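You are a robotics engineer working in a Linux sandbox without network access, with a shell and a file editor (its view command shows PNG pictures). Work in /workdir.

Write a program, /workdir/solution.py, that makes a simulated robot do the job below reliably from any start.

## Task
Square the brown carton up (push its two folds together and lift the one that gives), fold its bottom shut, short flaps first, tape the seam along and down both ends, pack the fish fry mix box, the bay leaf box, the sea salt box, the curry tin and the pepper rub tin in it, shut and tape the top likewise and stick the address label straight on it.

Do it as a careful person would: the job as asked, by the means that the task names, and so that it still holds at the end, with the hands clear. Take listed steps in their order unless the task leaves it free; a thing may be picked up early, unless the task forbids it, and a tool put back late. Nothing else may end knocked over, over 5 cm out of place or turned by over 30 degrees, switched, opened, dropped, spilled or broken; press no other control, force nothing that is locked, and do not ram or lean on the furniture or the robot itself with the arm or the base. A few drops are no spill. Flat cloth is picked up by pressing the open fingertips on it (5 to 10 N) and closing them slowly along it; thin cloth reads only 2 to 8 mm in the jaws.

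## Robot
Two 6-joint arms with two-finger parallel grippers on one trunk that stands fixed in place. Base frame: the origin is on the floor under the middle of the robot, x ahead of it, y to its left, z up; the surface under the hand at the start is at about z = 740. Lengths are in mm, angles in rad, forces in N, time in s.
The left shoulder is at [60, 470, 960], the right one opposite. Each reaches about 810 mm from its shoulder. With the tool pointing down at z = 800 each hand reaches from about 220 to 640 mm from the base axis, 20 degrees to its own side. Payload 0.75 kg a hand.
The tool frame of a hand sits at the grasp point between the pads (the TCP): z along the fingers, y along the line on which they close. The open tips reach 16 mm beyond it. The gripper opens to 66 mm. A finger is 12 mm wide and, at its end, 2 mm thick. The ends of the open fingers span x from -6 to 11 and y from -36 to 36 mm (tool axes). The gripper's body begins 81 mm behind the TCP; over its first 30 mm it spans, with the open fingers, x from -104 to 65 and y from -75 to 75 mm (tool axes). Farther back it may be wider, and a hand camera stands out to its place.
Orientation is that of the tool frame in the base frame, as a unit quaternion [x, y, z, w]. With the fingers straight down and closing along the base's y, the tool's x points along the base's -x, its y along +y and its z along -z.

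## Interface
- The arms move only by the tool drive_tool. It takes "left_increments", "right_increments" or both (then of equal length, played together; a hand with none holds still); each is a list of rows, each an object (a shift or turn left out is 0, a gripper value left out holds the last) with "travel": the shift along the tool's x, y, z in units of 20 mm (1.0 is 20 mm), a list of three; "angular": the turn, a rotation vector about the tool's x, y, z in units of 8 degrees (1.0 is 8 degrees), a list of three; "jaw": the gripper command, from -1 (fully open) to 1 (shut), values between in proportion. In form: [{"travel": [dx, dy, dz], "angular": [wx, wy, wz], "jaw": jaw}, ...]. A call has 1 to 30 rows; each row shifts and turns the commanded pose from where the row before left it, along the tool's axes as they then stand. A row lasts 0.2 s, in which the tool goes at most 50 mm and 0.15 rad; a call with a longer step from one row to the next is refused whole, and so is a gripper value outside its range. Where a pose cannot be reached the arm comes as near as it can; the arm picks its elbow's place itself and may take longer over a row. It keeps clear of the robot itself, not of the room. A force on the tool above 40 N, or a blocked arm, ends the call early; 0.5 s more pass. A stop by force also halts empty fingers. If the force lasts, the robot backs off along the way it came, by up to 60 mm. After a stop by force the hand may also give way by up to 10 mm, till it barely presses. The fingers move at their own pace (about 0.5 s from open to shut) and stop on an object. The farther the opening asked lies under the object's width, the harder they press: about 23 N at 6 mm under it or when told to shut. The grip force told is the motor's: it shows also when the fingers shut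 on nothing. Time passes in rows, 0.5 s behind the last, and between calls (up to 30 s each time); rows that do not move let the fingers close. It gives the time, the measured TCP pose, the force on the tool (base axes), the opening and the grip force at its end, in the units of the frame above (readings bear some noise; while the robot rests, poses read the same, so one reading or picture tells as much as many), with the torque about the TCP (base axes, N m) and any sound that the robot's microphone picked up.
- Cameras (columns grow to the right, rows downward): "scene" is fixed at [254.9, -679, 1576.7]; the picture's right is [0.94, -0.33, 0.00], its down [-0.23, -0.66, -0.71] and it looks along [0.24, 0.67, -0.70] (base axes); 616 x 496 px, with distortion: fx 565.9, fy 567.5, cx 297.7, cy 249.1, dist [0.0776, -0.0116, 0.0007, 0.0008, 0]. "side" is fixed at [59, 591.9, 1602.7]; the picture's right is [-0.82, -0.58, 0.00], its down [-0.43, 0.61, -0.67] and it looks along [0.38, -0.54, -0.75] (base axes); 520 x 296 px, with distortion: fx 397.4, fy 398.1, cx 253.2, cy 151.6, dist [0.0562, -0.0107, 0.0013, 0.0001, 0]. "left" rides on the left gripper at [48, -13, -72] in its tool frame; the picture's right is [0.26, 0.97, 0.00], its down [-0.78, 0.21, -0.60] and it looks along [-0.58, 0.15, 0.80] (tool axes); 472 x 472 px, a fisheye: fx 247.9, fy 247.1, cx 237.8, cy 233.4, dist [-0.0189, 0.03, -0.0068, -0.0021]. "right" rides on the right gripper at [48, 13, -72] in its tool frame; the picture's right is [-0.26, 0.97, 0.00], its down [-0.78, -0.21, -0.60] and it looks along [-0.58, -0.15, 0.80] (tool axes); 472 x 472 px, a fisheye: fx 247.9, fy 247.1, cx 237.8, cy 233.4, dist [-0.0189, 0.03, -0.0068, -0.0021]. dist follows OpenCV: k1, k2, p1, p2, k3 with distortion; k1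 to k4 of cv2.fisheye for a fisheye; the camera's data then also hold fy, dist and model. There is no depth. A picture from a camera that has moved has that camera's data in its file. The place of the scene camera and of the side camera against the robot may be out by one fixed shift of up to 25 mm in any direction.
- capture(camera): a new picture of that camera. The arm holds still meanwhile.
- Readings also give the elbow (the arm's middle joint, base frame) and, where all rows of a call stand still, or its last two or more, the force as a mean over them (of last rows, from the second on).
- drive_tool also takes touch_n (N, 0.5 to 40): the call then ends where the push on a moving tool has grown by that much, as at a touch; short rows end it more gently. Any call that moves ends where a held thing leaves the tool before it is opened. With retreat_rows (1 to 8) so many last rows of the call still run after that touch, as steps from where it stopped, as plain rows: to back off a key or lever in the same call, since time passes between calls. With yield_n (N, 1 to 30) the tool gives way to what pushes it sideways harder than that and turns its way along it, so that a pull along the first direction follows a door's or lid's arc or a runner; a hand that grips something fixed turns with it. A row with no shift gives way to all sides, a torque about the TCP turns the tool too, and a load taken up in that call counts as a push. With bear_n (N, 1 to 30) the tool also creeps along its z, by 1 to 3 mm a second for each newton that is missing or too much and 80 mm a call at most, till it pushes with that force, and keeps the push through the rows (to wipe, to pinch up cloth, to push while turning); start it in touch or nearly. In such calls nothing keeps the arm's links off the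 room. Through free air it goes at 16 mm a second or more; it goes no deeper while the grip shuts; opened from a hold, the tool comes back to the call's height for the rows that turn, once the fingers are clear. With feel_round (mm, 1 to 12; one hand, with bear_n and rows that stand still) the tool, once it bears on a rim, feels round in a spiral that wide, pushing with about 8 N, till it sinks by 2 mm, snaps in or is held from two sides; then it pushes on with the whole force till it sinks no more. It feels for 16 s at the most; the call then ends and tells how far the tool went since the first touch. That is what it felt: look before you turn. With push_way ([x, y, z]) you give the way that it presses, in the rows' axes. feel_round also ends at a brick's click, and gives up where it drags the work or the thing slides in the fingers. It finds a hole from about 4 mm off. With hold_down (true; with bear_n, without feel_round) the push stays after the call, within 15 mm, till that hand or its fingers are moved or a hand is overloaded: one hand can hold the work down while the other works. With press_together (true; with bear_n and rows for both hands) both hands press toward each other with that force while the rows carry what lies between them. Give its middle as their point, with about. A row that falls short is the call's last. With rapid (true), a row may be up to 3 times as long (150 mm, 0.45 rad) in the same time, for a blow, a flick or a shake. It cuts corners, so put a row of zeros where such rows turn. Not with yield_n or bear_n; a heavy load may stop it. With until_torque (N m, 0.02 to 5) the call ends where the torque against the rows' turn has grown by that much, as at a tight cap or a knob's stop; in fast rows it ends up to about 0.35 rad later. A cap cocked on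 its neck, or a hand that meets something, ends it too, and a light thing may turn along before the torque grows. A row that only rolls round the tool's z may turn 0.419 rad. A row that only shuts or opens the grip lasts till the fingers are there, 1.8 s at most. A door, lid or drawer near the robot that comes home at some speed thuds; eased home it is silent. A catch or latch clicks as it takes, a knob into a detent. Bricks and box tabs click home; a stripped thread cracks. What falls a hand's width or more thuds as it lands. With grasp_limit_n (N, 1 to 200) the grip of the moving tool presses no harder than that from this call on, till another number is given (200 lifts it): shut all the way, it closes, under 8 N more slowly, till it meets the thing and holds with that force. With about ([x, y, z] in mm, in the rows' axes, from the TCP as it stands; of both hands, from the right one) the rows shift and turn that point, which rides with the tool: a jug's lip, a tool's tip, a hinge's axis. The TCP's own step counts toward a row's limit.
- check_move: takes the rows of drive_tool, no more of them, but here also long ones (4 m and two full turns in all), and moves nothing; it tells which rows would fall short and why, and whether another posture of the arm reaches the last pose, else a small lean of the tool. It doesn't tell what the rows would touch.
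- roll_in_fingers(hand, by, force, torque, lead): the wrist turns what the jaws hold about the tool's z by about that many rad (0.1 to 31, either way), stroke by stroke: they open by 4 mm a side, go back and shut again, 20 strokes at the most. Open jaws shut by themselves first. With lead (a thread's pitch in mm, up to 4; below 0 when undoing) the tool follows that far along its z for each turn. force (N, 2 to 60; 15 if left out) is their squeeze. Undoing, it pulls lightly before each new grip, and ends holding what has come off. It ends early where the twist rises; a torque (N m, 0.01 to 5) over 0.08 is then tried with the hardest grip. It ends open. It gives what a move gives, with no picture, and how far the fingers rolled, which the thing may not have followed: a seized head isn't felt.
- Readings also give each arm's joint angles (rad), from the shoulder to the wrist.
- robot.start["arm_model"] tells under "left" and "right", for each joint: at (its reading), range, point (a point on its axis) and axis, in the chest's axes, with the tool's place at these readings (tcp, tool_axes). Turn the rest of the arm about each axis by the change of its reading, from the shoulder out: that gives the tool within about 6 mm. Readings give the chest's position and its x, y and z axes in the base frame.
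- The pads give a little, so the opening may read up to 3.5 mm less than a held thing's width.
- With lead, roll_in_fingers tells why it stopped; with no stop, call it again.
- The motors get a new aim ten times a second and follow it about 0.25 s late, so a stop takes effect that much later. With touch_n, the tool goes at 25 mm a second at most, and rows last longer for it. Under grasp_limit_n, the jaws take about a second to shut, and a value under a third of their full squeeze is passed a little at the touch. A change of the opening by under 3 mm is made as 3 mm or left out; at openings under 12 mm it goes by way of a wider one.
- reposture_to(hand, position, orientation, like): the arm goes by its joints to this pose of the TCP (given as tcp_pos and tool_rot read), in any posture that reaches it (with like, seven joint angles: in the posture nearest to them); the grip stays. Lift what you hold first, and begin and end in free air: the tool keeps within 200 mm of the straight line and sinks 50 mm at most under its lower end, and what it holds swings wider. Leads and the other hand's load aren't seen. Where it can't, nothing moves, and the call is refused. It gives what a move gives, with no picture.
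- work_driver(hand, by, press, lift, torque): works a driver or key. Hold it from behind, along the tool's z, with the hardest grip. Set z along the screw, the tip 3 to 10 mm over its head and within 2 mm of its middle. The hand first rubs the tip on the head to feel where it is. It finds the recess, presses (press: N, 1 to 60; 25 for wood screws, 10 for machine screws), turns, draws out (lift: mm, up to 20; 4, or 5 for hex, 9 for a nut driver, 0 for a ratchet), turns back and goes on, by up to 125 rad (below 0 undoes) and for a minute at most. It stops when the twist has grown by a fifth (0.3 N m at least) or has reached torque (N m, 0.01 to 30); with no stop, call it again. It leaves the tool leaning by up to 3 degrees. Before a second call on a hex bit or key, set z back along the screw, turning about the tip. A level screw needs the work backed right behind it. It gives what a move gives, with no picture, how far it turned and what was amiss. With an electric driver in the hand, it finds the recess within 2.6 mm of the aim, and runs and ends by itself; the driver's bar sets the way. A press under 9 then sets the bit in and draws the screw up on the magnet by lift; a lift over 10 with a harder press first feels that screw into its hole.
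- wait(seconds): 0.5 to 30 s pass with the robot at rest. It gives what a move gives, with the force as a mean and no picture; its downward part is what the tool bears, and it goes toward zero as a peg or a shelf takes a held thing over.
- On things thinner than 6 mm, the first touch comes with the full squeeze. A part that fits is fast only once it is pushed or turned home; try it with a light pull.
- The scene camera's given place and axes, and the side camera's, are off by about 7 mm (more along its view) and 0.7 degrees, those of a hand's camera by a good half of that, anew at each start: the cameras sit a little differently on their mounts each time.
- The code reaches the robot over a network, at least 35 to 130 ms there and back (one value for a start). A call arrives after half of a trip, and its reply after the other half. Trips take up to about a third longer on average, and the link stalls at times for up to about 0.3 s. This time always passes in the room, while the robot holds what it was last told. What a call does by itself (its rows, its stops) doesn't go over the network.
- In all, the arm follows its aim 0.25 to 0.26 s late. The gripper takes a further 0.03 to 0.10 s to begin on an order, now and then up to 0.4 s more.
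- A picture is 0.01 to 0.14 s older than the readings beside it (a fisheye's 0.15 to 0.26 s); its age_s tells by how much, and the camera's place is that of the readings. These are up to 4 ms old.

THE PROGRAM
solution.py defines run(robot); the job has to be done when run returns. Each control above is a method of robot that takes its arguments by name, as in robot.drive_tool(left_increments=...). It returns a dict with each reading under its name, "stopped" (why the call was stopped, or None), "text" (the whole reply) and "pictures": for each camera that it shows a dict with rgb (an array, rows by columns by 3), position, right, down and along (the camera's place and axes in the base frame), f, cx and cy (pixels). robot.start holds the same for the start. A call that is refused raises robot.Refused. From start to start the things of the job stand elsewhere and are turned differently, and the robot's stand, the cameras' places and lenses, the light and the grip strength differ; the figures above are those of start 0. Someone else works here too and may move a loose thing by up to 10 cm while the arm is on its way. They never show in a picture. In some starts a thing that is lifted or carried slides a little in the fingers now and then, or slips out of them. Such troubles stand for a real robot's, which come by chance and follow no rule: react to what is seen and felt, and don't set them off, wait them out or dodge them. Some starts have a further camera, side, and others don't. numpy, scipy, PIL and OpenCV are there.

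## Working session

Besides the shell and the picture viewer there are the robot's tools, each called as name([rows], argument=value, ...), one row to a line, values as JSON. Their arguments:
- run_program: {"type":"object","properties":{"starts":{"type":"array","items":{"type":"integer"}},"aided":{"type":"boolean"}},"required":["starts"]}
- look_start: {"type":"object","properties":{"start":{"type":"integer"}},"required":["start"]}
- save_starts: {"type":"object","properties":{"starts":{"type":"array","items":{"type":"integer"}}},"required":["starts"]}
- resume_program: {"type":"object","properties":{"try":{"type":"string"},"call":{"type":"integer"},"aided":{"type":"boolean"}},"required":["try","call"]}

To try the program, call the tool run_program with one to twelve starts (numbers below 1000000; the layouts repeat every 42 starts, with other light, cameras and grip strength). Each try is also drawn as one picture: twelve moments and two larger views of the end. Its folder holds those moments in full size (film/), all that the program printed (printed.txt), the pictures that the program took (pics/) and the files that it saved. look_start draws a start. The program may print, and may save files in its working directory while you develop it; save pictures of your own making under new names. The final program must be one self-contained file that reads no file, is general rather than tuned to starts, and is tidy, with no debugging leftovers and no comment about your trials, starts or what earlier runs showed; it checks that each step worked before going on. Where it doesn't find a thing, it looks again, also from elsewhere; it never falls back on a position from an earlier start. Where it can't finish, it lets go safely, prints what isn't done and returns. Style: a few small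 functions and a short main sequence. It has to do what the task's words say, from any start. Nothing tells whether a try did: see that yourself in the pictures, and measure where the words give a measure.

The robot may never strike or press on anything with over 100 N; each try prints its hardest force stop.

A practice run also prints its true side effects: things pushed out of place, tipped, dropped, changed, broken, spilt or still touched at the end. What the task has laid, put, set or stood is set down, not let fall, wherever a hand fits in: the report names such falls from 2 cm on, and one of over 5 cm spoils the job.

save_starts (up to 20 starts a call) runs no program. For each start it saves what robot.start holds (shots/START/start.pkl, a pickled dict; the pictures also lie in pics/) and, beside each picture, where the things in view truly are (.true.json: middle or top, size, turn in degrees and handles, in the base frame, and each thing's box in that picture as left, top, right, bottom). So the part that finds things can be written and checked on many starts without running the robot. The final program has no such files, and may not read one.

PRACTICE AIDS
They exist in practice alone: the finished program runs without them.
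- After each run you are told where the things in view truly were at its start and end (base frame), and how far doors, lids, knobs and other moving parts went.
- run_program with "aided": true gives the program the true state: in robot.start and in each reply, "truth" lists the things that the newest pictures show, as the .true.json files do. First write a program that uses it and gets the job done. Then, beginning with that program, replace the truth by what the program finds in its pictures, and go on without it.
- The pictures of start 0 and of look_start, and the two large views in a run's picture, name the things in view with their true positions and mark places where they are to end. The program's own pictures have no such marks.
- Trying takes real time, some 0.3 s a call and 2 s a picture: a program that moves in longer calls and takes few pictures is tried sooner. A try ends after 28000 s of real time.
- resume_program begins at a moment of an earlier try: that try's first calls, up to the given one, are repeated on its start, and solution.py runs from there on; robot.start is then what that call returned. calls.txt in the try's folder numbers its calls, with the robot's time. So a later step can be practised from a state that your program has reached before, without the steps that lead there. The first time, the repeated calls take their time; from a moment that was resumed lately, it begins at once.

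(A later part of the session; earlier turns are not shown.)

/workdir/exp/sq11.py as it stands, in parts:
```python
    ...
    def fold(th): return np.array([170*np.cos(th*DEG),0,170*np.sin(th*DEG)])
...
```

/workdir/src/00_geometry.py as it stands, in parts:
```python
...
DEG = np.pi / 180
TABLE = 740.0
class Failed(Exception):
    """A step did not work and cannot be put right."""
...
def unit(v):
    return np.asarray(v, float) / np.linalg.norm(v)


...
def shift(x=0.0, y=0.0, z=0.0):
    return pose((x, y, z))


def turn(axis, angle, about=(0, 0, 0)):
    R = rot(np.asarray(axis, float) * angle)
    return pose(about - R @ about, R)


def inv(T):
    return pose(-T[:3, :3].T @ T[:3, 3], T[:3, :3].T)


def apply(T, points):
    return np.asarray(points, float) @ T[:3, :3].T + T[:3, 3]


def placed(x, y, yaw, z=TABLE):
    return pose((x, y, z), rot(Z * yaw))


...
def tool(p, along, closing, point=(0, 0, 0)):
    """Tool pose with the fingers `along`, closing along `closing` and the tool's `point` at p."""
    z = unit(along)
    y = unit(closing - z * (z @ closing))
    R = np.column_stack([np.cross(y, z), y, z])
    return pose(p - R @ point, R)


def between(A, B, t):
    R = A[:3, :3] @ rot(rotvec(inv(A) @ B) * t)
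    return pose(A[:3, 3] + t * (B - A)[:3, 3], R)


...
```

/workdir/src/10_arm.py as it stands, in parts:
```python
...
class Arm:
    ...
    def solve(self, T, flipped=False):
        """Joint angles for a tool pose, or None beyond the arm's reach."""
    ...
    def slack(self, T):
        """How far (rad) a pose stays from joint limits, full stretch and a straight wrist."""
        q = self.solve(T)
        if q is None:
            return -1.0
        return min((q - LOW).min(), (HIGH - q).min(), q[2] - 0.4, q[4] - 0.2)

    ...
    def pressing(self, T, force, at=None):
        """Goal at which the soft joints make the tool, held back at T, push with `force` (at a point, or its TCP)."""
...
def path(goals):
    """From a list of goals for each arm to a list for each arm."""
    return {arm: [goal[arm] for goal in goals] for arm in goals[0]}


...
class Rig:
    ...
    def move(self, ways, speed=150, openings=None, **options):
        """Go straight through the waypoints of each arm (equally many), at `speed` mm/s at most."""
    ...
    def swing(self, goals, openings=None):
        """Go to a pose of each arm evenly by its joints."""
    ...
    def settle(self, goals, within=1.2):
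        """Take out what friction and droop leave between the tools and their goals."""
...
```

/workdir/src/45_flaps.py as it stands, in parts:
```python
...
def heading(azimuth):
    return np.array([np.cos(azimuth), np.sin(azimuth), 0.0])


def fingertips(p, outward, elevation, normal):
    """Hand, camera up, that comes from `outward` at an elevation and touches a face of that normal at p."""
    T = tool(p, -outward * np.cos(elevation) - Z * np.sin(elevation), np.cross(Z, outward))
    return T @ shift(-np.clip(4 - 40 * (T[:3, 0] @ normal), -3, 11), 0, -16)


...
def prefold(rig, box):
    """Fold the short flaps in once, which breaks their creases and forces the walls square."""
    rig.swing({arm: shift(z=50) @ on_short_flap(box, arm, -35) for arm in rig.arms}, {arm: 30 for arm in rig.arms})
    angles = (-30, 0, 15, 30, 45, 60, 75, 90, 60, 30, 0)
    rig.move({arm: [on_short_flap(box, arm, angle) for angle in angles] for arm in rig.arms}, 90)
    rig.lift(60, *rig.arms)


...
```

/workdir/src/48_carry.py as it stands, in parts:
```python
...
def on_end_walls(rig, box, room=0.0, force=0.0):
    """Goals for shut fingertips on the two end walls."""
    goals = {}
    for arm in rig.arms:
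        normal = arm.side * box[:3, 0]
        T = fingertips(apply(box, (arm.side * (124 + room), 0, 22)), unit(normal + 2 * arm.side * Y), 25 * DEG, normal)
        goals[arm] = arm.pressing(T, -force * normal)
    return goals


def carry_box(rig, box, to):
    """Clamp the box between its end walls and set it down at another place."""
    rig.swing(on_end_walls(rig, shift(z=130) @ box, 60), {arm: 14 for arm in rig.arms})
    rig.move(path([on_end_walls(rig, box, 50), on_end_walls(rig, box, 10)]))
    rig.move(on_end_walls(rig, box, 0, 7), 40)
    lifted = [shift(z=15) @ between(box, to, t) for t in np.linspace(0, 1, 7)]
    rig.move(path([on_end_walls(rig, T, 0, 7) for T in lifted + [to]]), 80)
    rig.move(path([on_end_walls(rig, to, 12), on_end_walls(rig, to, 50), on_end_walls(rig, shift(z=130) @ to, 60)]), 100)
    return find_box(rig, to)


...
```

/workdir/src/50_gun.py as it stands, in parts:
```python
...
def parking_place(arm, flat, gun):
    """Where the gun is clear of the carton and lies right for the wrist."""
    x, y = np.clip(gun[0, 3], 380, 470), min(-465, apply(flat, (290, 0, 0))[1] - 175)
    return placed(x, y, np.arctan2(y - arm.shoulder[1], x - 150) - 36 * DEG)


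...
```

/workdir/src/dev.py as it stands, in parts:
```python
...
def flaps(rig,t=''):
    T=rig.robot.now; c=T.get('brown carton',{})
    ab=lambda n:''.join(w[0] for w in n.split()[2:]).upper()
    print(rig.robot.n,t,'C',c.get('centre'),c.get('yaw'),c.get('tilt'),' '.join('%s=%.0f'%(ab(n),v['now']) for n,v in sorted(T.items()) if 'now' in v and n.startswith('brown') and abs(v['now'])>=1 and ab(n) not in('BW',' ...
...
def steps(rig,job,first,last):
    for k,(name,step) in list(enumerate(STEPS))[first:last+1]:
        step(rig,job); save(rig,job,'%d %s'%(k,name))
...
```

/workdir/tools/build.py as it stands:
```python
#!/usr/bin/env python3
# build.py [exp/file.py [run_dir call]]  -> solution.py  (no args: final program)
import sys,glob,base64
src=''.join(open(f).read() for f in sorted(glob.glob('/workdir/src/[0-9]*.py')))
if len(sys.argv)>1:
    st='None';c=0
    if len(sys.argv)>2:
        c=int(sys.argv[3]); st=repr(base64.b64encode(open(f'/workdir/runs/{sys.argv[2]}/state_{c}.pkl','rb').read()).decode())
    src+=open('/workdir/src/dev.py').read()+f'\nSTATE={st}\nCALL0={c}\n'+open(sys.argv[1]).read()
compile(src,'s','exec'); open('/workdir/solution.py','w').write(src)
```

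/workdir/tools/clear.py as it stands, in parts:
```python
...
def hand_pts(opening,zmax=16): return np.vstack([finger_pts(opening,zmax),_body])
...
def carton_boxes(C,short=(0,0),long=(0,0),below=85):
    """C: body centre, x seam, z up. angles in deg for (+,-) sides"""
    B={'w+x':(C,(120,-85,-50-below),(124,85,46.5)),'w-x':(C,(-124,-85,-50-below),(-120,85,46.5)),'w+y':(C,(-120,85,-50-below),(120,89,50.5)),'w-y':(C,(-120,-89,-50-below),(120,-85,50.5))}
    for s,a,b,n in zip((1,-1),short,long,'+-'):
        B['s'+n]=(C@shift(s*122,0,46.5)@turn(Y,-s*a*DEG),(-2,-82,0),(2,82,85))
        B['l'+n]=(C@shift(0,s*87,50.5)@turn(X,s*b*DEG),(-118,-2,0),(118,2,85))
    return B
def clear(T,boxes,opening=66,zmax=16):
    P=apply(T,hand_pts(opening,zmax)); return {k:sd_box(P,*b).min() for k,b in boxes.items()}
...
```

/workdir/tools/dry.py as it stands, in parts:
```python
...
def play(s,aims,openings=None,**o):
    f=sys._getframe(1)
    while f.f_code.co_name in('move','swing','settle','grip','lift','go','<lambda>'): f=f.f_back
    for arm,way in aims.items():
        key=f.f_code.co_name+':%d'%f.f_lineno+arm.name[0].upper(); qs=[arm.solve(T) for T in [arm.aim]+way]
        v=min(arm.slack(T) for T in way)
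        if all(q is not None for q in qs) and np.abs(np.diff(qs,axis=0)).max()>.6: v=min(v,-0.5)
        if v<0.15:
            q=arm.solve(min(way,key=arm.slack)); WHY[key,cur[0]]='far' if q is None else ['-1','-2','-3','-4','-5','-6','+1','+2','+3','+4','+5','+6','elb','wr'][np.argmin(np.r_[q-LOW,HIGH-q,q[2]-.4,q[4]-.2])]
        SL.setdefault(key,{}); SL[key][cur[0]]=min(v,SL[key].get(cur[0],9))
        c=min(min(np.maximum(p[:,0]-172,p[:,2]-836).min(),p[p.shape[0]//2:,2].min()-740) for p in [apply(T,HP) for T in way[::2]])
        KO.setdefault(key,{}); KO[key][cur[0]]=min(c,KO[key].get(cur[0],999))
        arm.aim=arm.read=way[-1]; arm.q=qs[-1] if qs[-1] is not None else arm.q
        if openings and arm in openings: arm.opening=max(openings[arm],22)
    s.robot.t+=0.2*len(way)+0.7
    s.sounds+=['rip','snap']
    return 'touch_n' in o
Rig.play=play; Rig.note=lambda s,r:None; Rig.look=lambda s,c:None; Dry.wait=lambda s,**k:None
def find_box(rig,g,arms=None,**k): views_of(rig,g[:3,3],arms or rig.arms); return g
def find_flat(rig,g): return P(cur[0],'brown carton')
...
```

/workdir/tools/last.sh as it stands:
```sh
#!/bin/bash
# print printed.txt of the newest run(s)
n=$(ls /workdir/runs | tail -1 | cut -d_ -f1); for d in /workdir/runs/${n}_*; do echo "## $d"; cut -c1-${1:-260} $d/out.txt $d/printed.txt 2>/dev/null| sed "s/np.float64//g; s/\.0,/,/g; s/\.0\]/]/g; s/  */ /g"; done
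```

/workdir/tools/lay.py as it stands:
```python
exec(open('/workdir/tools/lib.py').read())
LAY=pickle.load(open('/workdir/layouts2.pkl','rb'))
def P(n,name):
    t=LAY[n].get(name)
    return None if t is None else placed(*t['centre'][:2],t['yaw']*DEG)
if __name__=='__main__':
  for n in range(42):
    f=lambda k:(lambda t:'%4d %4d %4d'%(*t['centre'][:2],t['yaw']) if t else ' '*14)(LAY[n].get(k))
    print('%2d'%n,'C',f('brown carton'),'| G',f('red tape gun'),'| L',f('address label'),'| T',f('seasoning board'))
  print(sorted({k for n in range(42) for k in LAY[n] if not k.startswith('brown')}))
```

```bash
cd /workdir; cat > /tmp/v.py <<'E'
exec(open('/workdir/tools/lay.py').read().split("if __name__")[0]); exec(open('/workdir/tools/clear.py').read())
HP=hand_pts(14)[::2]
def goal(arm,box,w,az,el,cam=1):
    normal=arm.side*box[:3,0]; outward=unit(w*normal+heading(az*DEG))
    T=fingertips(apply(box,(arm.side*124,0,22)),outward,el*DEG,normal)
    return T if cam>0 else T@turn(Z,np.pi,(4,0,0))
for arm in (AL,AR):
  res=[]
  for cam in(1,-1):
   for w in(0,.25,.5,1,2):
    for az in ((60,75,90,105) if arm is AL else (-105,-90,-75,-60)):
      for el in(15,25,35,45,55):
          boxes=[between(placed(x,y0,a0*DEG,z),placed(x,y1,a1*DEG,z),t) for x in(365,415) for y0,a0,y1,a1,z in((-105,95,-100,140,875),(-40,78,-40,102,793),(-40,102,-100,140,793)) for t in(0,.5,1)]
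          Ts=[goal(arm,B,w,az,el,cam) for B in boxes]
          s=min(arm.slack(S@T) for T in Ts for S in(np.eye(4),shift(z=110)))
          if s<.2: continue
          q6=[arm.solve(T)[5] for T in Ts]
          c=min(min(np.maximum(p[:,0]-172,p[:,2]-836).min(),p[:,2].min()-740) for p in [apply(T,HP) for T in Ts])
          cb=min(min(clear(T,carton_boxes(B,below=0),14,-15).values()) for T,B in zip(Ts,boxes))
          res.append((round(s,2),round(c),round(cb),cam,w,az,el,round(np.ptp(q6),1)))
  print(arm.name,[tuple(map(float,r)) for r in sorted(res,reverse=True) if r[1]>20 and r[2]>4][:14])
print(LAY[4]['brown carton'])
E
python3 /tmp/v.py | sed 's/\.0\b//g'; python3 tools/dry.py 4; grep -n "" src/50_gun.py | sed -n 30,36p
```

```text
left []
right [(0.36, 64, 5, -1, 0, -75, 35, 0.5), (0.35, 64, 6, -1, 0.5, -90, 35, 0.7), (0.35, 46, 6, 1, 0, -75, 35, 0.5), (0.34, 65, 5, -1, 1, -90, 45, 0.5), (0.34, 46, 6, 1, 0.5, -90, 35, 0.7), (0.33, 46, 7, 1, 1, -105, 35, 0.8), (0.32, 65, 6, -1, 0.5, -75, 45, 0.4), (0.32, 65, 5, 1, 1, -90, 45, 0.5), (0.31, 65, 6, 1, 0.5, -75, 45, 0.4), (0.31, 64, 6, -1, 1, -105, 35, 0.8), (0.3, 64, 8, -1, 0.25, -75, 35, 0.5), (0.29, 65, 7, -1, 2, -105, 45, 0.5), (0.29, 46, 9, -1, 0, -75, 25, 0.6), (0.28, 65, 7, 1, 2, -105, 45, 0.5)]
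{'name': 'brown carton', 'centre': [445, 55, 742], 'size': [240, 101, 4], 'yaw': -90, 'tilt': 0, 'foot_top_z': [740, 743], 'box': [-34, 67, 79, 189]}
time 290.80000000000035
grasp_gun:34R 1 {4: '-0.00 elb'} keep-out 0 {}
views_of:7L 1 {4: '0.10 wr'} keep-out 0 {}
carry_box:25L 1 {4: '0.06 wr'} keep-out 0 {}
30:
31:def grasp_gun(rig, guess, grip):
32:    """Take the lying gun by its handle. Returns where it lies."""
33:    arm = rig.right
34:    rig.swing({arm: shift(z=200) @ guess @ grip}, {arm: 56})
35:    gun = find_gun(rig, guess)
36:    rig.move({arm: [shift(z=100) @ gun @ grip, shift(z=30) @ gun @ grip]})
```

```bash
cd /workdir; cat > /tmp/v.py <<'E'
exec(open('/workdir/tools/lay.py').read().split("if __name__")[0]); exec(open('/workdir/tools/clear.py').read())
HP=hand_pts(14)[::2]
def goal(arm,box,w,az,el,cam=1):
    normal=arm.side*box[:3,0]; outward=unit(w*normal+heading(az*DEG))
    T=fingertips(apply(box,(arm.side*124,0,22)),outward,el*DEG,normal)
    return T if cam>0 else T@turn(Z,np.pi,(4,0,0))
arm=AL
for y0,a0,y1,a1,z in((-105,95,-100,140,875),(-40,78,-40,102,793),(-40,102,-100,140,793)):
  res=[]
  for cam in(1,-1):
   for w in(0,.5):
    for az in (60,75,90,105):
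      for el in(15,25,35,45,55,65):
          boxes=[between(placed(x,y0,a0*DEG,z),placed(x,y1,a1*DEG,z),t) for x in(365,415) for t in(0,.5,1)]
          Ts=[goal(arm,B,w,az,el,cam) for B in boxes]
          s=min(arm.slack(T) for T in Ts)
          if s<.1: continue
          s2=min(arm.slack(shift(0,50,110)@T) for T in Ts)
          q6=[arm.solve(T)[5] for T in Ts]
          c=min(min(np.maximum(p[:,0]-172,p[:,2]-836).min(),p[:,2].min()-740) for p in [apply(T,HP) for T in Ts])
          cb=min(min(clear(T,carton_boxes(B,below=0,short=(0,0) if a1<110 else (84,84),long=(0,0) if a1<110 else (25,25)),14,-15).values()) for T,B in zip(Ts,boxes))
          res.append((round(s,2),round(s2,2),round(c),round(cb),cam,w,az,el,round(np.ptp(q6),1)))
  print(arm.name,[tuple(map(float,r)) for r in sorted(res,reverse=True) if r[2]>15 and r[3]>1][:12])
E
python3 /tmp/v.py | sed 's/\.0\b//g'
```

```text
left [(0.6, 0.59, 46, 3, 1, 0, 90, 15, 0.3), (0.54, 0.5, 45, 6, 1, 0.5, 75, 15, 0.5), (0.41, 0.32, 50, 4, 1, 0.5, 75, 25, 0.5), (0.39, 0.31, 60, 4, -1, 0.5, 75, 25, 0.5), (0.35, 0.58, 58, 3, -1, 0, 90, 15, 0.3), (0.33, 0.12, 24, 9, 1, 0, 105, 25, 0.4), (0.27, 0.1, 20, 10, 1, 0.5, 90, 25, 0.7), (0.25, 0.48, 57, 6, -1, 0.5, 75, 15, 0.5), (0.24, 0.53, 80, 3, -1, 0, 105, 55, 0.4), (0.24, 0.53, 79, 3, -1, 0.5, 90, 55, 0.8), (0.22, 0.51, 75, 6, -1, 0.5, 105, 55, 1.1), (0.22, 0.37, 26, 12, 1, 0, 105, 15, 0.3)]
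left [(0.55, 0.55, 19, 13, 1, 0, 105, 25, 0.3), (0.54, 0.62, 46, 16, 1, 0, 90, 35, 0.3), (0.53, 0.61, 64, 15, -1, 0, 90, 35, 0.3), (0.51, 0.56, 19, 17, 1, 0.5, 105, 25, 0.4), (0.5, 0.75, 65, 4, -1, 0, 75, 45, 0.2), (0.5, 0.55, 46, 17, 1, 0.5, 90, 35, 0.4), (0.49, 0.75, 65, 4, 1, 0, 75, 45, 0.2), (0.49, 0.54, 64, 17, -1, 0.5, 90, 35, 0.4), (0.47, 0.75, 19, 20, 1, 0, 90, 25, 0.3), (0.46, 0.71, 64, 13, -1, 0.5, 75, 35, 0.3), (0.46, 0.65, 65, 8, 1, 0.5, 75, 45, 0.2), (0.46, 0.65, 65, 8, -1, 0.5, 75, 45, 0.2)]
left [(0.17, 0.4, 22, 3, -1, 0, 90, 15, 0.2), (0.11, 0.21, 21, 2, 1, 0.5, 75, 45, 0.3)]
```

```bash
cd /workdir; cat >> /tmp/v.py <<'E'
print()
for cam,w,az,el in((1,0,90,25),(-1,0,90,25),(1,0.5,75,25),(-1,0,90,35),(-1,0,105,55)):
  for x in(365,415):
    for y,a in((-40,102),(-100,140)):
        B=placed(x,y,a*DEG,793); T=goal(arm,B,w,az,el,cam); p=apply(T,HP)
        print(cam,w,az,el,x,a,(arm.solve(T)/DEG).round(),round(arm.slack(T),2),round(min(np.maximum(p[:,0]-172,p[:,2]-836).min(),p[:,2].min()-740)),round(min(clear(T,carton_boxes(B,below=0,short=(84,84),long=(25,25)),14,-15).values())))
E
python3 /tmp/v.py | sed 's/\.0\b//g' | tail -20
```

```text
1 0 90 25 365 102 [ 34.  35. 122. 112.  54.  23.] 0.62 19 20
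1 0 90 25 365 140 [ 54.  36. 118. 132.  45.  21.] 0.59 19 1
1 0 90 25 415 102 [ 30.  38. 112. 103.  54.  32.] 0.55 19 20
1 0 90 25 415 140 [ 48.  39. 110. 121.  45.  29.] 0.54 19 1
-1 0 90 25 365 102 [  35.   34.  122.  112.   53. -155.] 0.35 46 19
-1 0 90 25 365 140 [  54.   35.  117.  131.   44. -157.] 0.31 22 1
-1 0 90 25 415 102 [  30.   37.  112.  103.   53. -147.] 0.49 46 19
-1 0 90 25 415 140 [  48.   38.  110.  120.   44. -150.] 0.44 46 1
1 0.5 75 25 365 102 [ 32.  36. 118. 102.  56.  28.] 0.59 19 17
1 0.5 75 25 365 140 [ 57.  36. 120. 143.  44.  16.] 0.56 11 4
1 0.5 75 25 415 102 [ 28.  40. 108.  95.  57.  36.] 0.52 19 17
1 0.5 75 25 415 140 [ 50.  38. 113. 132.  43.  23.] 0.55 19 4
-1 0 90 35 365 102 [  37.   29.  121.  101.   42. -142.] 0.53 64 15
-1 0 90 35 365 140 [  56.   31.  114.  118.   31. -143.] 0.34 22 0
-1 0 90 35 415 102 [  33.   33.  111.   92.   44. -134.] 0.56 64 15
-1 0 90 35 415 140 [  50.   35.  107.  105.   33. -133.] 0.37 64 0
-1 0 105 55 365 102 [ 47.  22. 117.  60.  18. -82.] 0.11 67 11
-1 0 105 55 365 140 [ 64.  28. 106.  28.  13. -36.] 0.03 39 3
-1 0 105 55 415 102 [ 42.  26. 109.  53.  23. -78.] 0.2 67 11
-1 0 105 55 415 140 [ 58.  31. 100.  32.  18. -45.] 0.11 53 3
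```

```bash
cd /workdir; cat > src/40_square.py <<'E'


# ---------------------------------------------------------------- squaring the carton up
# Flat frame: origin under the middle of the lower long wall, x toward the right fold, y toward the top flaps.

LONG, SHORT = 240.0, 170.0
BOTTOM_UP, TOP_UP = TABLE + 135.5, TABLE + 52.5
SQUEEZE, WALL_YIELD = 16.0, 220.0


def fold_tip(arm):
    """Edge of the outer fingertip, which pushes on a fold."""
    return np.array([4.0, 33.0 * arm.side, 16.0])


def at_fold(frame, arm, x, z, lean, tilt):
    """Open hand with its outer fingertip at (x, 0, z) of a frame, leaning outward and tilted toward the frame's y."""
    s, c = arm.side * np.sin(lean * DEG), np.cos(lean * DEG)
    T = tool(np.array([x, 0, z]), (s, 0, -c), -np.array([c, 0, s]), fold_tip(arm))
    return frame @ T @ turn(Y, tilt * DEG, fold_tip(arm) - 7 * np.sign(tilt) * X)


def between_folds(rig, frame, opening, leans, tilts, squeeze=True):
    """Goals that hold the carton by its folds, which lie on the frame's x axis, with the walls open by an angle."""
    s, c = np.sin(opening * DEG), np.cos(opening * DEG)
    span = np.hypot(LONG + SHORT * c, SHORT * s)
    force = squeeze * min(SQUEEZE, WALL_YIELD * span / (LONG * SHORT * s))
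    return {arm: arm.pressing(at_fold(frame, arm, -arm.side * (span / 2 + 1), 0, lean, tilt), frame[:3, 0] * arm.side * force)
            for arm, lean, tilt in zip(rig.arms, leans, tilts)}


def fold_span(rig):
    left, right = (apply(arm.pose, fold_tip(arm)) for arm in rig.arms)
    return np.linalg.norm(left - right)


def easy_tilt(arm, flat):
    """Tilt that keeps the wrist from getting straight, and the arm from stretching, while it lifts a fold."""
    x = 85 - 205 * arm.side
    return max((0, 6, -6, 12, -12, 18), key=lambda tilt: min(0.14, *(
        arm.slack(at_fold(flat, arm, x, z, lean, tilt)) for z, lean in ((0, 18), (25, 24), (50, 32), (70, 42)))))


def crack_open(rig, flat, tilts):
    """Push the two folds together, with the fingertips at the height of their creases, and lift them a little."""
    frame = flat @ shift(85, -2)

    def beside(arm, room, z):
        return at_fold(frame, arm, -arm.side * (205 + room), z, 18, tilts[arm is rig.right])

    rig.swing({arm: beside(arm, 9, 130) for arm in rig.arms}, {arm: 66 for arm in rig.arms})
    rig.move({arm: beside(arm, 9, 20) for arm in rig.arms})
    crease = {rig.left: 3.5, rig.right: 9.5}
    for arm in rig.arms:
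        if not rig.move({arm: beside(arm, 9, -15)}, 20, touch_n=8):
            raise Failed("the table is not felt")
        crease[arm] += apply(inv(beside(arm, 9, 0)) @ arm.pose, fold_tip(arm)) @ beside(arm, 9, 0)[2, :3] \
            - fold_tip(arm) @ beside(arm, 9, 0)[2, :3] - 0.7
    goals = {arm: beside(arm, 4, crease[arm]) for arm in rig.arms}
    rig.move(goals, 40)
    rig.settle(goals, 0.7)
    rig.move({arm: arm.pressing(beside(arm, -1, crease[arm]), SQUEEZE * arm.side * flat[:3, 0]) for arm in rig.arms}, 40)
    for z, slope, opening, leans in ((19, 4, 7, (17, 22)), (42, 5.6, 18, (26, 28))):
        rig.move(between_folds(rig, frame @ shift(z=z) @ turn(Y, -slope * DEG), opening, leans, tilts), 45)
    return 390 < fold_span(rig) < 407


def stand_up(rig, flat, tilts, spot):
    """Roll the opening carton upright between its folds, bottom up, bend it past square and set it down."""
    start, end = flat @ shift(85, -2), placed(*spot, -90 * DEG)

    def rising(t, z, opening, lean, roll=0):
        frame = between(start, end, t) @ shift(z=z) @ turn(X, -roll * DEG)
        return between_folds(rig, frame, opening, (lean, lean), np.multiply(tilts, 1 - t))

    def upright(t, z, opening, tilt=-24, squeeze=True):
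        frame = end @ turn(Z, 36 * t * DEG) @ shift(z=z) @ turn(X, -90 * DEG)
        return between_folds(rig, frame, opening, (90 - 16 * t, 90 + 22 * t), (tilt, tilt), squeeze)

    goals = [rising(0.1, 65, 23, 38), rising(0.25, 85, 28, 50), rising(0.45, 110, 33, 70), rising(0.6, 135, 38, 90)]
    goals += [rising(min(1, 0.6 + roll / 150), 135 + 45 * np.sin(roll * DEG), 38 + roll / 3.5, 90, roll)
              for roll in range(15, 91, 15)]
    rig.move(path(goals + [upright(0, 165, 70, -12), upright(0, 148, 76)]), 130)
    rig.move(path([upright(t, 148, 76 + 26 * t) for t in np.linspace(0.125, 1, 8)]), 80)
    rig.move(path([upright(1, 139, 102)] + [upright(1, 139, opening, squeeze=False) for opening in (80, 45)]), 50)
    rig.move({arm: shift(z=40) @ arm.goal @ shift(z=-40) for arm in rig.arms})
    return placed(*spot, 99 * DEG, BOTTOM_UP)


def square_up(rig, job):
    flat = find_flat(rig, job.flat)
    tilts = [easy_tilt(arm, flat) for arm in rig.arms]
    if not crack_open(rig, flat, tilts):
        raise Failed("the carton does not open")
    box = find_box(rig, stand_up(rig, flat, tilts, job.spot))
    prefold(rig, box)
    job.box = find_box(rig, box)
E
python3 - <<'E'
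p='/workdir/src/40_square.py'; s=open(p).read()
a=s.index("        crease[arm] += apply"); b=s.index("    goals = {arm: beside(arm, 4")
s=s[:a]+"        crease[arm] += (apply(arm.pose, fold_tip(arm)) - apply(beside(arm, 9, 0.7), fold_tip(arm)))[2]\n"+s[b:]
open(p,'w').write(s)
p='/workdir/src/48_carry.py'; s=open(p).read()
s=s.replace('''        T = fingertips(apply(box, (arm.side * (124 + room), 0, 22)), unit(normal + 2 * arm.side * Y), 25 * DEG, normal)
        goals[arm] = arm.pressing(T, -force * normal)
''','''        azimuth, elevation = (98, 22) if arm is rig.left else (-74, 28)
        T = fingertips(apply(box, (arm.side * 125, 0, 22)), heading(azimuth * DEG), elevation * DEG, normal)
        goals[arm] = arm.pressing(T @ shift(z=-room), -force * normal)
''')
s=s.replace("rig.swing(on_end_walls(rig, shift(z=130) @ box, 60), {arm: 14 for arm in rig.arms})\n    rig.move(path([on_end_walls(rig, box, 50), on_end_walls(rig, box, 10)]))","rig.swing(on_end_walls(rig, shift(z=50) @ box, 80), {arm: 0 for arm in rig.arms})\n    rig.move(path([on_end_walls(rig, box, 50), on_end_walls(rig, box, 12)]))")
s=s.replace("on_end_walls(rig, shift(z=130) @ to, 60)]), 100)","on_end_walls(rig, shift(z=50) @ to, 80)]), 100)")
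open(p,'w').write(s)
p='/workdir/src/50_gun.py'; s=open(p).read()
s=s.replace("np.clip(gun[0, 3], 380, 470), min(-465, apply(flat, (290, 0, 0))[1] - 175)","np.clip(gun[0, 3], 388, 470), min(-465, apply(flat, (290, 0, 0))[1] - 150)")
open(p,'w').write(s)
p='/workdir/tools/dry.py'; s=open(p).read()
s=s.replace("    return 'touch_n' in o","    if 'touch_n' in o: arm.aim=arm.read=shift(z=15)@arm.aim\n    return 'touch_n' in o")
open(p,'w').write(s)
E
python3 tools/dry.py
```

```text
time 285.6000000000003
grasp_gun:34R 1 {4: '-0.00 elb'} keep-out 0 {}
crack_open:55L 1 {19: '0.13 wr'} keep-out 0 {}
crack_open:55R 1 {21: '0.13 wr'} keep-out 0 {}
crack_open:63L 3 {17: '0.13 wr', 20: '0.14 wr', 3: '0.14 wr'} keep-out 0 {}
carry_box:23L 0 {} keep-out 41 {0: 10, 1: 10, 2: 10}
carry_box:26L 0 {} keep-out 41 {12: 12, 3: 12, 15: 12}
```

```bash
cd /workdir; sed -i 's/(98, 22) if arm is rig.left/(98, 26) if arm is rig.left/' src/48_carry.py; python3 tools/dry.py | tail -2; cat > exp/all.py <<'E'
def experiment(rig,job):
    steps(rig,job,0,99)
E
python3 tools/build.py exp/all.py
```

```text
crack_open:55R 1 {21: '0.13 wr'} keep-out 0 {}
crack_open:63L 3 {17: '0.13 wr', 20: '0.14 wr', 3: '0.14 wr'} keep-out 0 {}
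```

run_program(starts=[27,12,35,26], aided=true)

```text
start 27: the program ran to its end; ended at 126 s after 78 calls; force stops 0; side effects: parcel gun was pushed out of place; picture: runs/077_start27/film.png
truly, at the start (base frame, mm): brown carton middle [395.0, -45.0, 742.0], turned -90.0 degrees; fish fry mix box middle [375.0, 275.0, 772.0], turned 135.0 degrees; brown carton inside top [350.0, -45.0, 828.0], turned -90.0 degrees; bay leaf box middle [482.0, 306.0, 767.0], turned 135.0 degrees; sea salt box middle [483.0, 446.0, 769.0], turned 135.0 degrees; curry tin middle [412.0, 383.0, 772.0], turned 132.0 degrees; pepper rub tin middle [554.0, 368.0, 772.0], turned 132.0 degrees; address label middle [639.0, -430.0, 815.0], turned -90.0 degrees; brown carton front bottom flap middle [301.0, -45.0, 742.0], turned to 0.0 degrees (shut 90.0, open 0.0); brown carton left bottom flap middle [305.0, -10.0, 749.0], turned to 0.0 degrees (shut 90.0, open 0.0); brown carton left wall middle [395.0, -10.0, 749.0], turned to 2.0 degrees (shut 90.0, open 0.0); brown carton back bottom flap middle [301.0, -215.0, 752.0], turned to 0.0 degrees (shut 90.0, open 0.0); brown carton back wall middle [395.0, -215.0, 752.0], turned to 178.0 degrees (shut 90.0, open 0.0); seasoning board middle [445.0, 339.0, 746.0], turned 132.0 degrees; brown carton left top flap middle [485.0, -10.0, 749.0], turned to 0.0 degrees (shut 90.0, open 0.0); brown carton front top flap middle [489.0, -45.0, 742.0], turned to 0.0 degrees (shut 90.0, open 0.0)
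truly, at the end (base frame, mm): brown carton middle [325.0, -141.0, 876.0], turned -25.0 degrees; fish fry mix box middle [375.0, 275.0, 772.0], turned 135.0 degrees; brown carton inside top [362.0, -62.0, 921.0], turned -25.0 degrees; bay leaf box middle [482.0, 306.0, 767.0], turned 135.0 degrees; sea salt box middle [483.0, 446.0, 769.0], turned 135.0 degrees; curry tin middle [412.0, 383.0, 772.0], turned 132.0 degrees; pepper rub tin middle [554.0, 368.0, 772.0], turned 132.0 degrees; address label middle [639.0, -430.0, 815.0], turned -90.0 degrees; brown carton front bottom flap middle [324.0, -141.0, 970.0], turned to -0.6 degrees (shut 90.0, open 0.0); brown carton left bottom flap middle [300.0, -71.0, 966.0], turned to 1.4 degrees (shut 90.0, open 0.0); brown carton right bottom flap middle [517.0, -175.0, 966.0], turned to 1.5 degrees (shut 90.0, open 0.0); brown carton left wall middle [300.0, -70.0, 876.0], turned to 36.4 degrees (shut 90.0, open 0.0); brown carton back bottom flap middle [493.0, -104.0, 970.0], turned to -0.3 degrees (shut 90.0, open 0.0); brown carton right wall middle [518.0, -176.0, 876.0], turned to 36.4 degrees (shut 90.0, open 0.0); brown carton back wall middle [493.0, -104.0, 876.0], turned to 143.6 degrees (shut 90.0, open 0.0); brown carton left top flap middle [300.0, -70.0, 787.0], turned to 0.0 degrees (shut 90.0, open 0.0)
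truly, parts that move: brown carton front bottom flap turns from 90 (shut) to 0 (open) degrees: 0 at the start, -0.6 to 0 on the way, -0.6 at the end; brown carton left bottom flap turns from 90 (shut) to 0 (open) degrees: 0 at the start, 0 to 1.4 on the way, 1.4 at the end; brown carton left wall turns from 90 (shut) to 0 (open) degrees: 2 at the start, 2 to 101.2 on the way, 36.4 at the end; brown carton back bottom flap turns from 90 (shut) to 0 (open) degrees: 0 at the start, -0.3 to 0.3 on the way, -0.3 at the end; brown carton back wall turns from 90 (shut) to 0 (open) degrees: 178 at the start, 78.8 to 178 on the way, 143.6 at the end; brown carton left top flap turns from 90 (shut) to 0 (open) degrees: 0 at the start, 0 to 0 on the way, 0 at the end; brown carton front top flap turns from 90 (shut) to 0 (open) degrees: 0 at the start, 0 to 0 on the way, 0 at the end; brown carton back top flap turns from 90 (shut) to 0 (open) degrees: 0 at the start, -0.1 to 0.1 on the way, -0.1 at the end

start 12: the program ran to its end; ended at 85 s after 62 calls; force stops 0; side effects: parcel gun was pushed out of place; parcel is still touched; parcel back is still touched; parcel left is still touched; parcel left bottom is still touched; picture: runs/077_start12/film.png
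truly, at the start (base frame, mm): brown carton middle [295.0, 97.0, 742.0], turned -66.0 degrees; fish fry mix box middle [358.0, 442.0, 772.0], turned 98.0 degrees; brown carton inside top [255.0, 79.0, 828.0], turned -66.0 degrees; bay leaf box middle [462.0, 401.0, 767.0], turned 98.0 degrees; sea salt box middle [547.0, 512.0, 769.0], turned 98.0 degrees; curry tin middle [453.0, 506.0, 772.0], turned 95.0 degrees; pepper rub tin middle [557.0, 408.0, 772.0], turned 95.0 degrees; address label middle [603.0, -293.0, 815.0], turned -76.0 degrees; brown carton back wall middle [365.0, -57.0, 752.0], turned to 178.0 degrees (shut 90.0, open 0.0); brown carton back bottom flap middle [279.0, -96.0, 752.0], turned to 0.0 degrees (shut 90.0, open 0.0); brown carton front bottom flap middle [210.0, 59.0, 742.0], turned to 0.0 degrees (shut 90.0, open 0.0); brown carton left wall middle [281.0, 129.0, 749.0], turned to 2.0 degrees (shut 90.0, open 0.0); brown carton left bottom flap middle [199.0, 93.0, 749.0], turned to 0.0 degrees (shut 90.0, open 0.0); brown carton right wall middle [379.0, -90.0, 745.0], turned to 2.0 degrees (shut 90.0, open 0.0); brown carton back top flap middle [450.0, -19.0, 752.0], turned to 0.0 degrees (shut 90.0, open 0.0); brown carton front top flap middle [381.0, 136.0, 742.0], turned to 0.0 degrees (shut 90.0, open 0.0)
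truly, at the end (base frame, mm): fish fry mix box middle [358.0, 442.0, 772.0], turned 98.0 degrees; brown carton inside top [249.0, 74.0, 838.0], turned -65.0 degrees; bay leaf box middle [462.0, 401.0, 767.0], turned 98.0 degrees; sea salt box middle [547.0, 512.0, 769.0], turned 98.0 degrees; curry tin middle [453.0, 506.0, 772.0], turned 95.0 degrees; pepper rub tin middle [557.0, 408.0, 772.0], turned 95.0 degrees; address label middle [603.0, -293.0, 815.0], turned -76.0 degrees; brown carton left wall middle [280.0, 129.0, 778.0], turned to 12.1 degrees (shut 90.0, open 0.0); brown carton right wall middle [381.0, -90.0, 774.0], turned to 12.1 degrees (shut 90.0, open 0.0); brown carton back wall middle [363.0, -57.0, 795.0], turned to 167.9 degrees (shut 90.0, open 0.0); brown carton left top flap middle [361.0, 166.0, 786.0], turned to 0.0 degrees (shut 90.0, open 0.0); brown carton right top flap middle [462.0, -53.0, 782.0], turned to -0.0 degrees (shut 90.0, open 0.0); brown carton left bottom flap middle [199.0, 91.0, 769.0], turned to 0.8 degrees (shut 90.0, open 0.0); brown carton right bottom flap middle [299.0, -127.0, 765.0], turned to -0.0 degrees (shut 90.0, open 0.0); brown carton back top flap middle [448.0, -18.0, 804.0], turned to 0.0 degrees (shut 90.0, open 0.0); brown carton front top flap middle [382.0, 135.0, 765.0], turned to 0.0 degrees (shut 90.0, open 0.0)
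truly, parts that move: brown carton back wall turns from 90 (shut) to 0 (open) degrees: 178 at the start, 167.9 to 178 on the way, 167.9 at the end; brown carton back bottom flap turns from 90 (shut) to 0 (open) degrees: 0 at the start, 0 to 0 on the way, 0 at the end; brown carton front bottom flap turns from 90 (shut) to 0 (open) degrees: 0 at the start, 0 to 0 on the way, 0 at the end; brown carton left wall turns from 90 (shut) to 0 (open) degrees: 2 at the start, 2 to 12.1 on the way, 12.1 at the end; brown carton left bottom flap turns from 90 (shut) to 0 (open) degrees: 0 at the start, 0 to 0.8 on the way, 0.8 at the end; brown carton right wall turns from 90 (shut) to 0 (open) degrees: 2 at the start, 2 to 12.1 on the way, 12.1 at the end; brown carton back top flap turns from 90 (shut) to 0 (open) degrees: 0 at the start, 0 to 0 on the way, 0 at the end; brown carton front top flap turns from 90 (shut) to 0 (open) degrees: 0 at the start, 0 to 0 on the way, 0 at the end

start 35: the program ran to its end; ended at 246 s after 143 calls; force stops 0; side effects: parcel gun is still touched; picture: runs/077_start35/film.png
truly, at the start (base frame, mm): brown carton middle [462.0, -91.0, 742.0], turned -98.0 degrees; fish fry mix box middle [448.0, 285.0, 772.0], turned 79.0 degrees; brown carton inside top [418.0, -85.0, 828.0], turned -98.0 degrees; bay leaf box middle [533.0, 212.0, 767.0], turned 79.0 degrees; sea salt box middle [650.0, 290.0, 769.0], turned 79.0 degrees; curry tin middle [558.0, 314.0, 772.0], turned 76.0 degrees; pepper rub tin middle [625.0, 188.0, 772.0], turned 76.0 degrees; address label middle [756.0, -441.0, 815.0], turned -92.0 degrees; brown carton front bottom flap middle [369.0, -78.0, 742.0], turned to 0.0 degrees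 (shut 90.0, open 0.0); brown carton left bottom flap middle [377.0, -44.0, 749.0], turned to 0.0 degrees (shut 90.0, open 0.0); brown carton left wall middle [467.0, -56.0, 749.0], turned to 2.0 degrees (shut 90.0, open 0.0); brown carton back bottom flap middle [345.0, -246.0, 752.0], turned to 0.0 degrees (shut 90.0, open 0.0); seasoning board middle [540.0, 262.0, 746.0], turned 76.0 degrees; brown carton back wall middle [438.0, -259.0, 752.0], turned to 178.0 degrees (shut 90.0, open 0.0); brown carton right bottom flap middle [344.0, -282.0, 745.0], turned to -0.0 degrees (shut 90.0, open 0.0); brown carton right wall middle [433.0, -294.0, 745.0], turned to 2.0 degrees (shut 90.0, open 0.0)
truly, at the end (base frame, mm): fish fry mix box middle [448.0, 285.0, 772.0], turned 79.0 degrees; brown carton inside top [361.0, -28.0, 829.0], turned -87.0 degrees; bay leaf box middle [533.0, 212.0, 767.0], turned 79.0 degrees; sea salt box middle [650.0, 290.0, 769.0], turned 79.0 degrees; curry tin middle [558.0, 314.0, 772.0], turned 76.0 degrees; pepper rub tin middle [625.0, 188.0, 772.0], turned 76.0 degrees; address label middle [756.0, -441.0, 815.0], turned -92.0 degrees; red tape gun middle [367.0, -314.0, 1012.0], turned 95.0 degrees; brown carton left bottom flap middle [314.0, 8.0, 767.0], turned to 0.3 degrees (shut 90.0, open 0.0); brown carton left wall middle [403.0, 13.0, 768.0], turned to 15.0 degrees (shut 90.0, open 0.0); brown carton front bottom flap middle [312.0, -30.0, 742.0], turned to -0.0 degrees (shut 90.0, open 0.0); brown carton left top flap middle [493.0, 18.0, 768.0], turned to -0.3 degrees (shut 90.0, open 0.0); brown carton back bottom flap middle [321.0, -194.0, 789.0], turned to 0.0 degrees (shut 90.0, open 0.0); brown carton back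 wall middle [414.0, -189.0, 789.0], turned to 165.1 degrees (shut 90.0, open 0.0); brown carton front top flap middle [499.0, -20.0, 742.0], turned to 0.6 degrees (shut 90.0, open 0.0); brown carton back top flap middle [508.0, -184.0, 789.0], turned to -0.0 degrees (shut 90.0, open 0.0)
truly, parts that move: brown carton front bottom flap turns from 90 (shut) to 0 (open) degrees: 0 at the start, 0 to 0 on the way, -0 at the end; brown carton left bottom flap turns from 90 (shut) to 0 (open) degrees: 0 at the start, 0 to 0.3 on the way, 0.3 at the end; brown carton left wall turns from 90 (shut) to 0 (open) degrees: 2 at the start, 2 to 71.4 on the way, 15 at the end; brown carton back bottom flap turns from 90 (shut) to 0 (open) degrees: 0 at the start, 0 to 0 on the way, 0 at the end; brown carton back wall turns from 90 (shut) to 0 (open) degrees: 178 at the start, 108.6 to 178 on the way, 165.1 at the end; brown carton right bottom flap turns from 90 (shut) to 0 (open) degrees: -0 at the start, -0 to 0.8 on the way, 0.8 at the end; brown carton right wall turns from 90 (shut) to 0 (open) degrees: 2 at the start, 2 to 71.4 on the way, 15 at the end; brown carton back top flap turns from 90 (shut) to 0 (open) degrees: 0 at the start, 0 to 0 on the way, -0 at the end

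start 26: the program ran to its end; ended at 91 s after 64 calls; force stops 0; side effects: parcel gun was pushed out of place; parcel left is still touched; picture: runs/077_start26/film.png
truly, at the start (base frame, mm): brown carton middle [478.0, 2.0, 742.0], turned -118.0 degrees; fish fry mix box middle [435.0, 438.0, 772.0], turned -7.0 degrees; brown carton inside top [439.0, 23.0, 828.0], turned -118.0 degrees; bay leaf box middle [369.0, 347.0, 767.0], turned -7.0 degrees; sea salt box middle [455.0, 237.0, 769.0], turned -7.0 degrees; curry tin middle [472.0, 330.0, 772.0], turned -10.0 degrees; pepper rub tin middle [351.0, 254.0, 772.0], turned -10.0 degrees; address label middle [690.0, -450.0, 815.0], turned -96.0 degrees; brown carton back bottom flap middle [315.0, -103.0, 752.0], turned to 0.0 degrees (shut 90.0, open 0.0); brown carton back wall middle [398.0, -147.0, 752.0], turned to 178.0 degrees (shut 90.0, open 0.0); brown carton right bottom flap middle [302.0, -136.0, 745.0], turned to -0.0 degrees (shut 90.0, open 0.0); brown carton right wall middle [381.0, -178.0, 745.0], turned to 2.0 degrees (shut 90.0, open 0.0); brown carton front bottom flap middle [396.0, 47.0, 742.0], turned to 0.0 degrees (shut 90.0, open 0.0); brown carton left bottom flap middle [416.0, 76.0, 749.0], turned to 0.0 degrees (shut 90.0, open 0.0); brown carton left wall middle [495.0, 33.0, 749.0], turned to 2.0 degrees (shut 90.0, open 0.0); brown carton back top flap middle [480.0, -192.0, 752.0], turned to 0.0 degrees (shut 90.0, open 0.0)
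truly, at the end (base frame, mm): brown carton middle [480.0, 2.0, 743.0], turned -118.0 degrees; fish fry mix box middle [435.0, 438.0, 772.0], turned -7.0 degrees; brown carton inside top [440.0, 22.0, 829.0], turned -118.0 degrees; bay leaf box middle [369.0, 347.0, 767.0], turned -7.0 degrees; sea salt box middle [455.0, 237.0, 769.0], turned -7.0 degrees; curry tin middle [472.0, 330.0, 772.0], turned -10.0 degrees; pepper rub tin middle [351.0, 254.0, 772.0], turned -10.0 degrees; address label middle [690.0, -450.0, 815.0], turned -96.0 degrees; brown carton left wall middle [496.0, 32.0, 751.0], turned to 2.5 degrees (shut 90.0, open 0.0); brown carton right wall middle [382.0, -179.0, 745.0], turned to 2.5 degrees (shut 90.0, open 0.0); brown carton back wall middle [399.0, -148.0, 753.0], turned to 177.5 degrees (shut 90.0, open 0.0); brown carton left top flap middle [575.0, -10.0, 751.0], turned to 0.0 degrees (shut 90.0, open 0.0); brown carton right top flap middle [461.0, -221.0, 745.0], turned to -0.0 degrees (shut 90.0, open 0.0); brown carton left bottom flap middle [417.0, 75.0, 751.0], turned to 0.0 degrees (shut 90.0, open 0.0); brown carton right bottom flap middle [303.0, -136.0, 745.0], turned to 0.0 degrees (shut 90.0, open 0.0); brown carton back top flap middle [481.0, -192.0, 753.0], turned to 0.0 degrees (shut 90.0, open 0.0)
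truly, parts that move: brown carton back bottom flap turns from 90 (shut) to 0 (open) degrees: 0 at the start, 0 to 0 on the way, 0 at the end; brown carton back wall turns from 90 (shut) to 0 (open) degrees: 178 at the start, 177.5 to 178 on the way, 177.5 at the end; brown carton right bottom flap turns from 90 (shut) to 0 (open) degrees: -0 at the start, -0 to -0 on the way, 0 at the end; brown carton right wall turns from 90 (shut) to 0 (open) degrees: 2 at the start, 2 to 2.5 on the way, 2.5 at the end; brown carton front bottom flap turns from 90 (shut) to 0 (open) degrees: 0 at the start, 0 to 0 on the way, 0 at the end; brown carton left bottom flap turns from 90 (shut) to 0 (open) degrees: 0 at the start, 0 to 0 on the way, 0 at the end; brown carton left wall turns from 90 (shut) to 0 (open) degrees: 2 at the start, 2 to 2.5 on the way, 2.5 at the end; brown carton back top flap turns from 90 (shut) to 0 (open) degrees: 0 at the start, 0 to 0 on the way, 0 at the end
```

```bash
cd /workdir; tools/last.sh 200
```

```text
## /workdir/runs/077_start12
misfits [0.5 0.5 0.4 0.2 0.3 0.4 0.7 0.5 0.6 0.6 0.2 0.5 0.3 0.6 0.3 0.4 0.2 0.5]
41 gun False -> (357 -253 -13)
== CHECKPOINT 0 looking round call 41 t 52.4
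43 gun (357 -253 -13) -> (357 -253 -13)
== CHECKPOINT 1 making room call 50 t 65.9
 [53] STOPPED stopped in row 8 (left hand): the force on the tool changed by as much as w
 [54] STOPPED stopped in row 10 (right hand): the force on the tool changed by as much as
62 FAILED C None None None LW=12
 line 1058, in experiment
 line 1047, in steps
 line 590, in square_up
<run_path>.Failed: the carton does not open

== CHECKPOINT end call 62 t 84.7
min slack {}
## /workdir/runs/077_start26
misfits [0.5 0.3 0.1 0.4 0.2 0.2 0.2 0.5 0.3 0.3 0.2 0.4 0.5 0.4 0.4 0.5 0.5 0.5]
42 gun False -> (447 -412 19)
== CHECKPOINT 0 looking round call 42 t 54.5
44 gun (447 -412 19) -> (447 -412 19)
== CHECKPOINT 1 making room call 54 t 71.4
 [57] STOPPED stopped in row 9 (left hand): the force on the tool changed by as much as w
 [58] STOPPED stopped in row 9 (right hand): the force on the tool changed by as much as 
 [64] STOPPED stopped in row 13 (left hand): the arm was blocked (hand on something outsi
64 FAILED C [480, 2, 743] -118.0 0 LW=2
 line 1058, in experiment
 line 1047, in steps
 line 589, in square_up
 line 558, in crack_open
 line 251, in move
 line 971, in _p
 line 238, in play
<run_path>.Failed: stopped in row 13 (left hand): the arm was blocked (hand on something outside); the commanded pose is now the measured one

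== CHECKPOINT end call 64 t 90.9
min slack {}
## /workdir/runs/077_start27
misfits [0.3 0.2 0.3 0.4 0.7 0.5 0.6 0.6 0.6 0.6 0.4 0.6 0.6 0.6 0.7 0.9 0.7]
41 gun False -> (410 -450 0)
== CHECKPOINT 0 looking round call 41 t 55.2
43 gun (410 -450 0) -> (410 -450 0)
== CHECKPOINT 1 making room call 51 t 69.4
 [54] STOPPED stopped in row 8 (left hand): the force on the tool changed by as much as w
 [55] STOPPED stopped in row 10 (right hand): the force on the tool changed by as much as
71 box (415 -100 99)->(400 -101 98) C [319, -71, 876] -82.0 90 LW=61
78 box (400 -101 98)->(409 -122 154) C [325, -141, 876] -25.0 90 LBF=1 LW=36 RBF=2
== CHECKPOINT 2 squaring the carton up call 78 t 125.6
78 FAILED C [325, -141, 876] -25.0 90 LBF=1 LW=36 RBF=2
 line 1058, in experiment
 line 1047, in steps
 line 913, in fold_shut
 line 658, in fold_flaps
 line 255, in swing
 line 172, in as_read
<run_path>.Failed: the right arm cannot reach [ 541. -272. 1034.]

== CHECKPOINT end call 78 t 125.6
min slack {}
## /workdir/runs/077_start35
misfits [0.5 0.5 0.1 0.5 0.7 0.2 0.3 0.7 0.4 0.4 0.6 0.6 0.3 0.6 0.5 0.7]
41 gun False -> (509 -465 7)
== CHECKPOINT 0 looking round call 41 t 56.2
43 gun (509 -465 7) -> (509 -465 7)
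== CHECKPOINT 1 making room call 53 t 73.4
 [56] STOPPED stopped in row 9 (left hand): the force on the tool changed by as much as w
 [57] STOPPED stopped in row 8 (right hand): the force on the tool changed by as much as 
73 box (415 -100 99)->(364 -110 94) C None None None LW=15
80 box (364 -110 94)->(360 -110 93) C None None None LW=15
== CHECKPOINT 2 squaring the carton up call 80 t 130.4
94 box (360 -110 93)->(360 -110 93) C [405, -25, 742] -87.0 0 LW=15
103 box (415 -100 140)->(364 -110 94) C None None None LW=15
== CHECKPOINT 3 folding the bottom shut call 103 t 186.9
110 box (364 -110 94)->(360 -110 93) C None None None LW=15
112 gun (470 -534 -47) -> (479 -508 -46)
143 FAILED C None None None LW=15
 line 1058, in experiment
 line 1047, in steps
 line 921, in tape_shut
 line 885, in tape_seam
 line 858, in along_wall
 line 853, in stick
<run_path>.Failed: the tape does not stick

== CHECKPOINT end call 143 t 246.0
min slack {'calibrateL': (0.07, 12), 'crack_openL': (0.14, 62), 'shut_long_flapsR': (0.07, 106), 'hoverR': (0.09, 129), 'pressR': (0.07, 134)}
```

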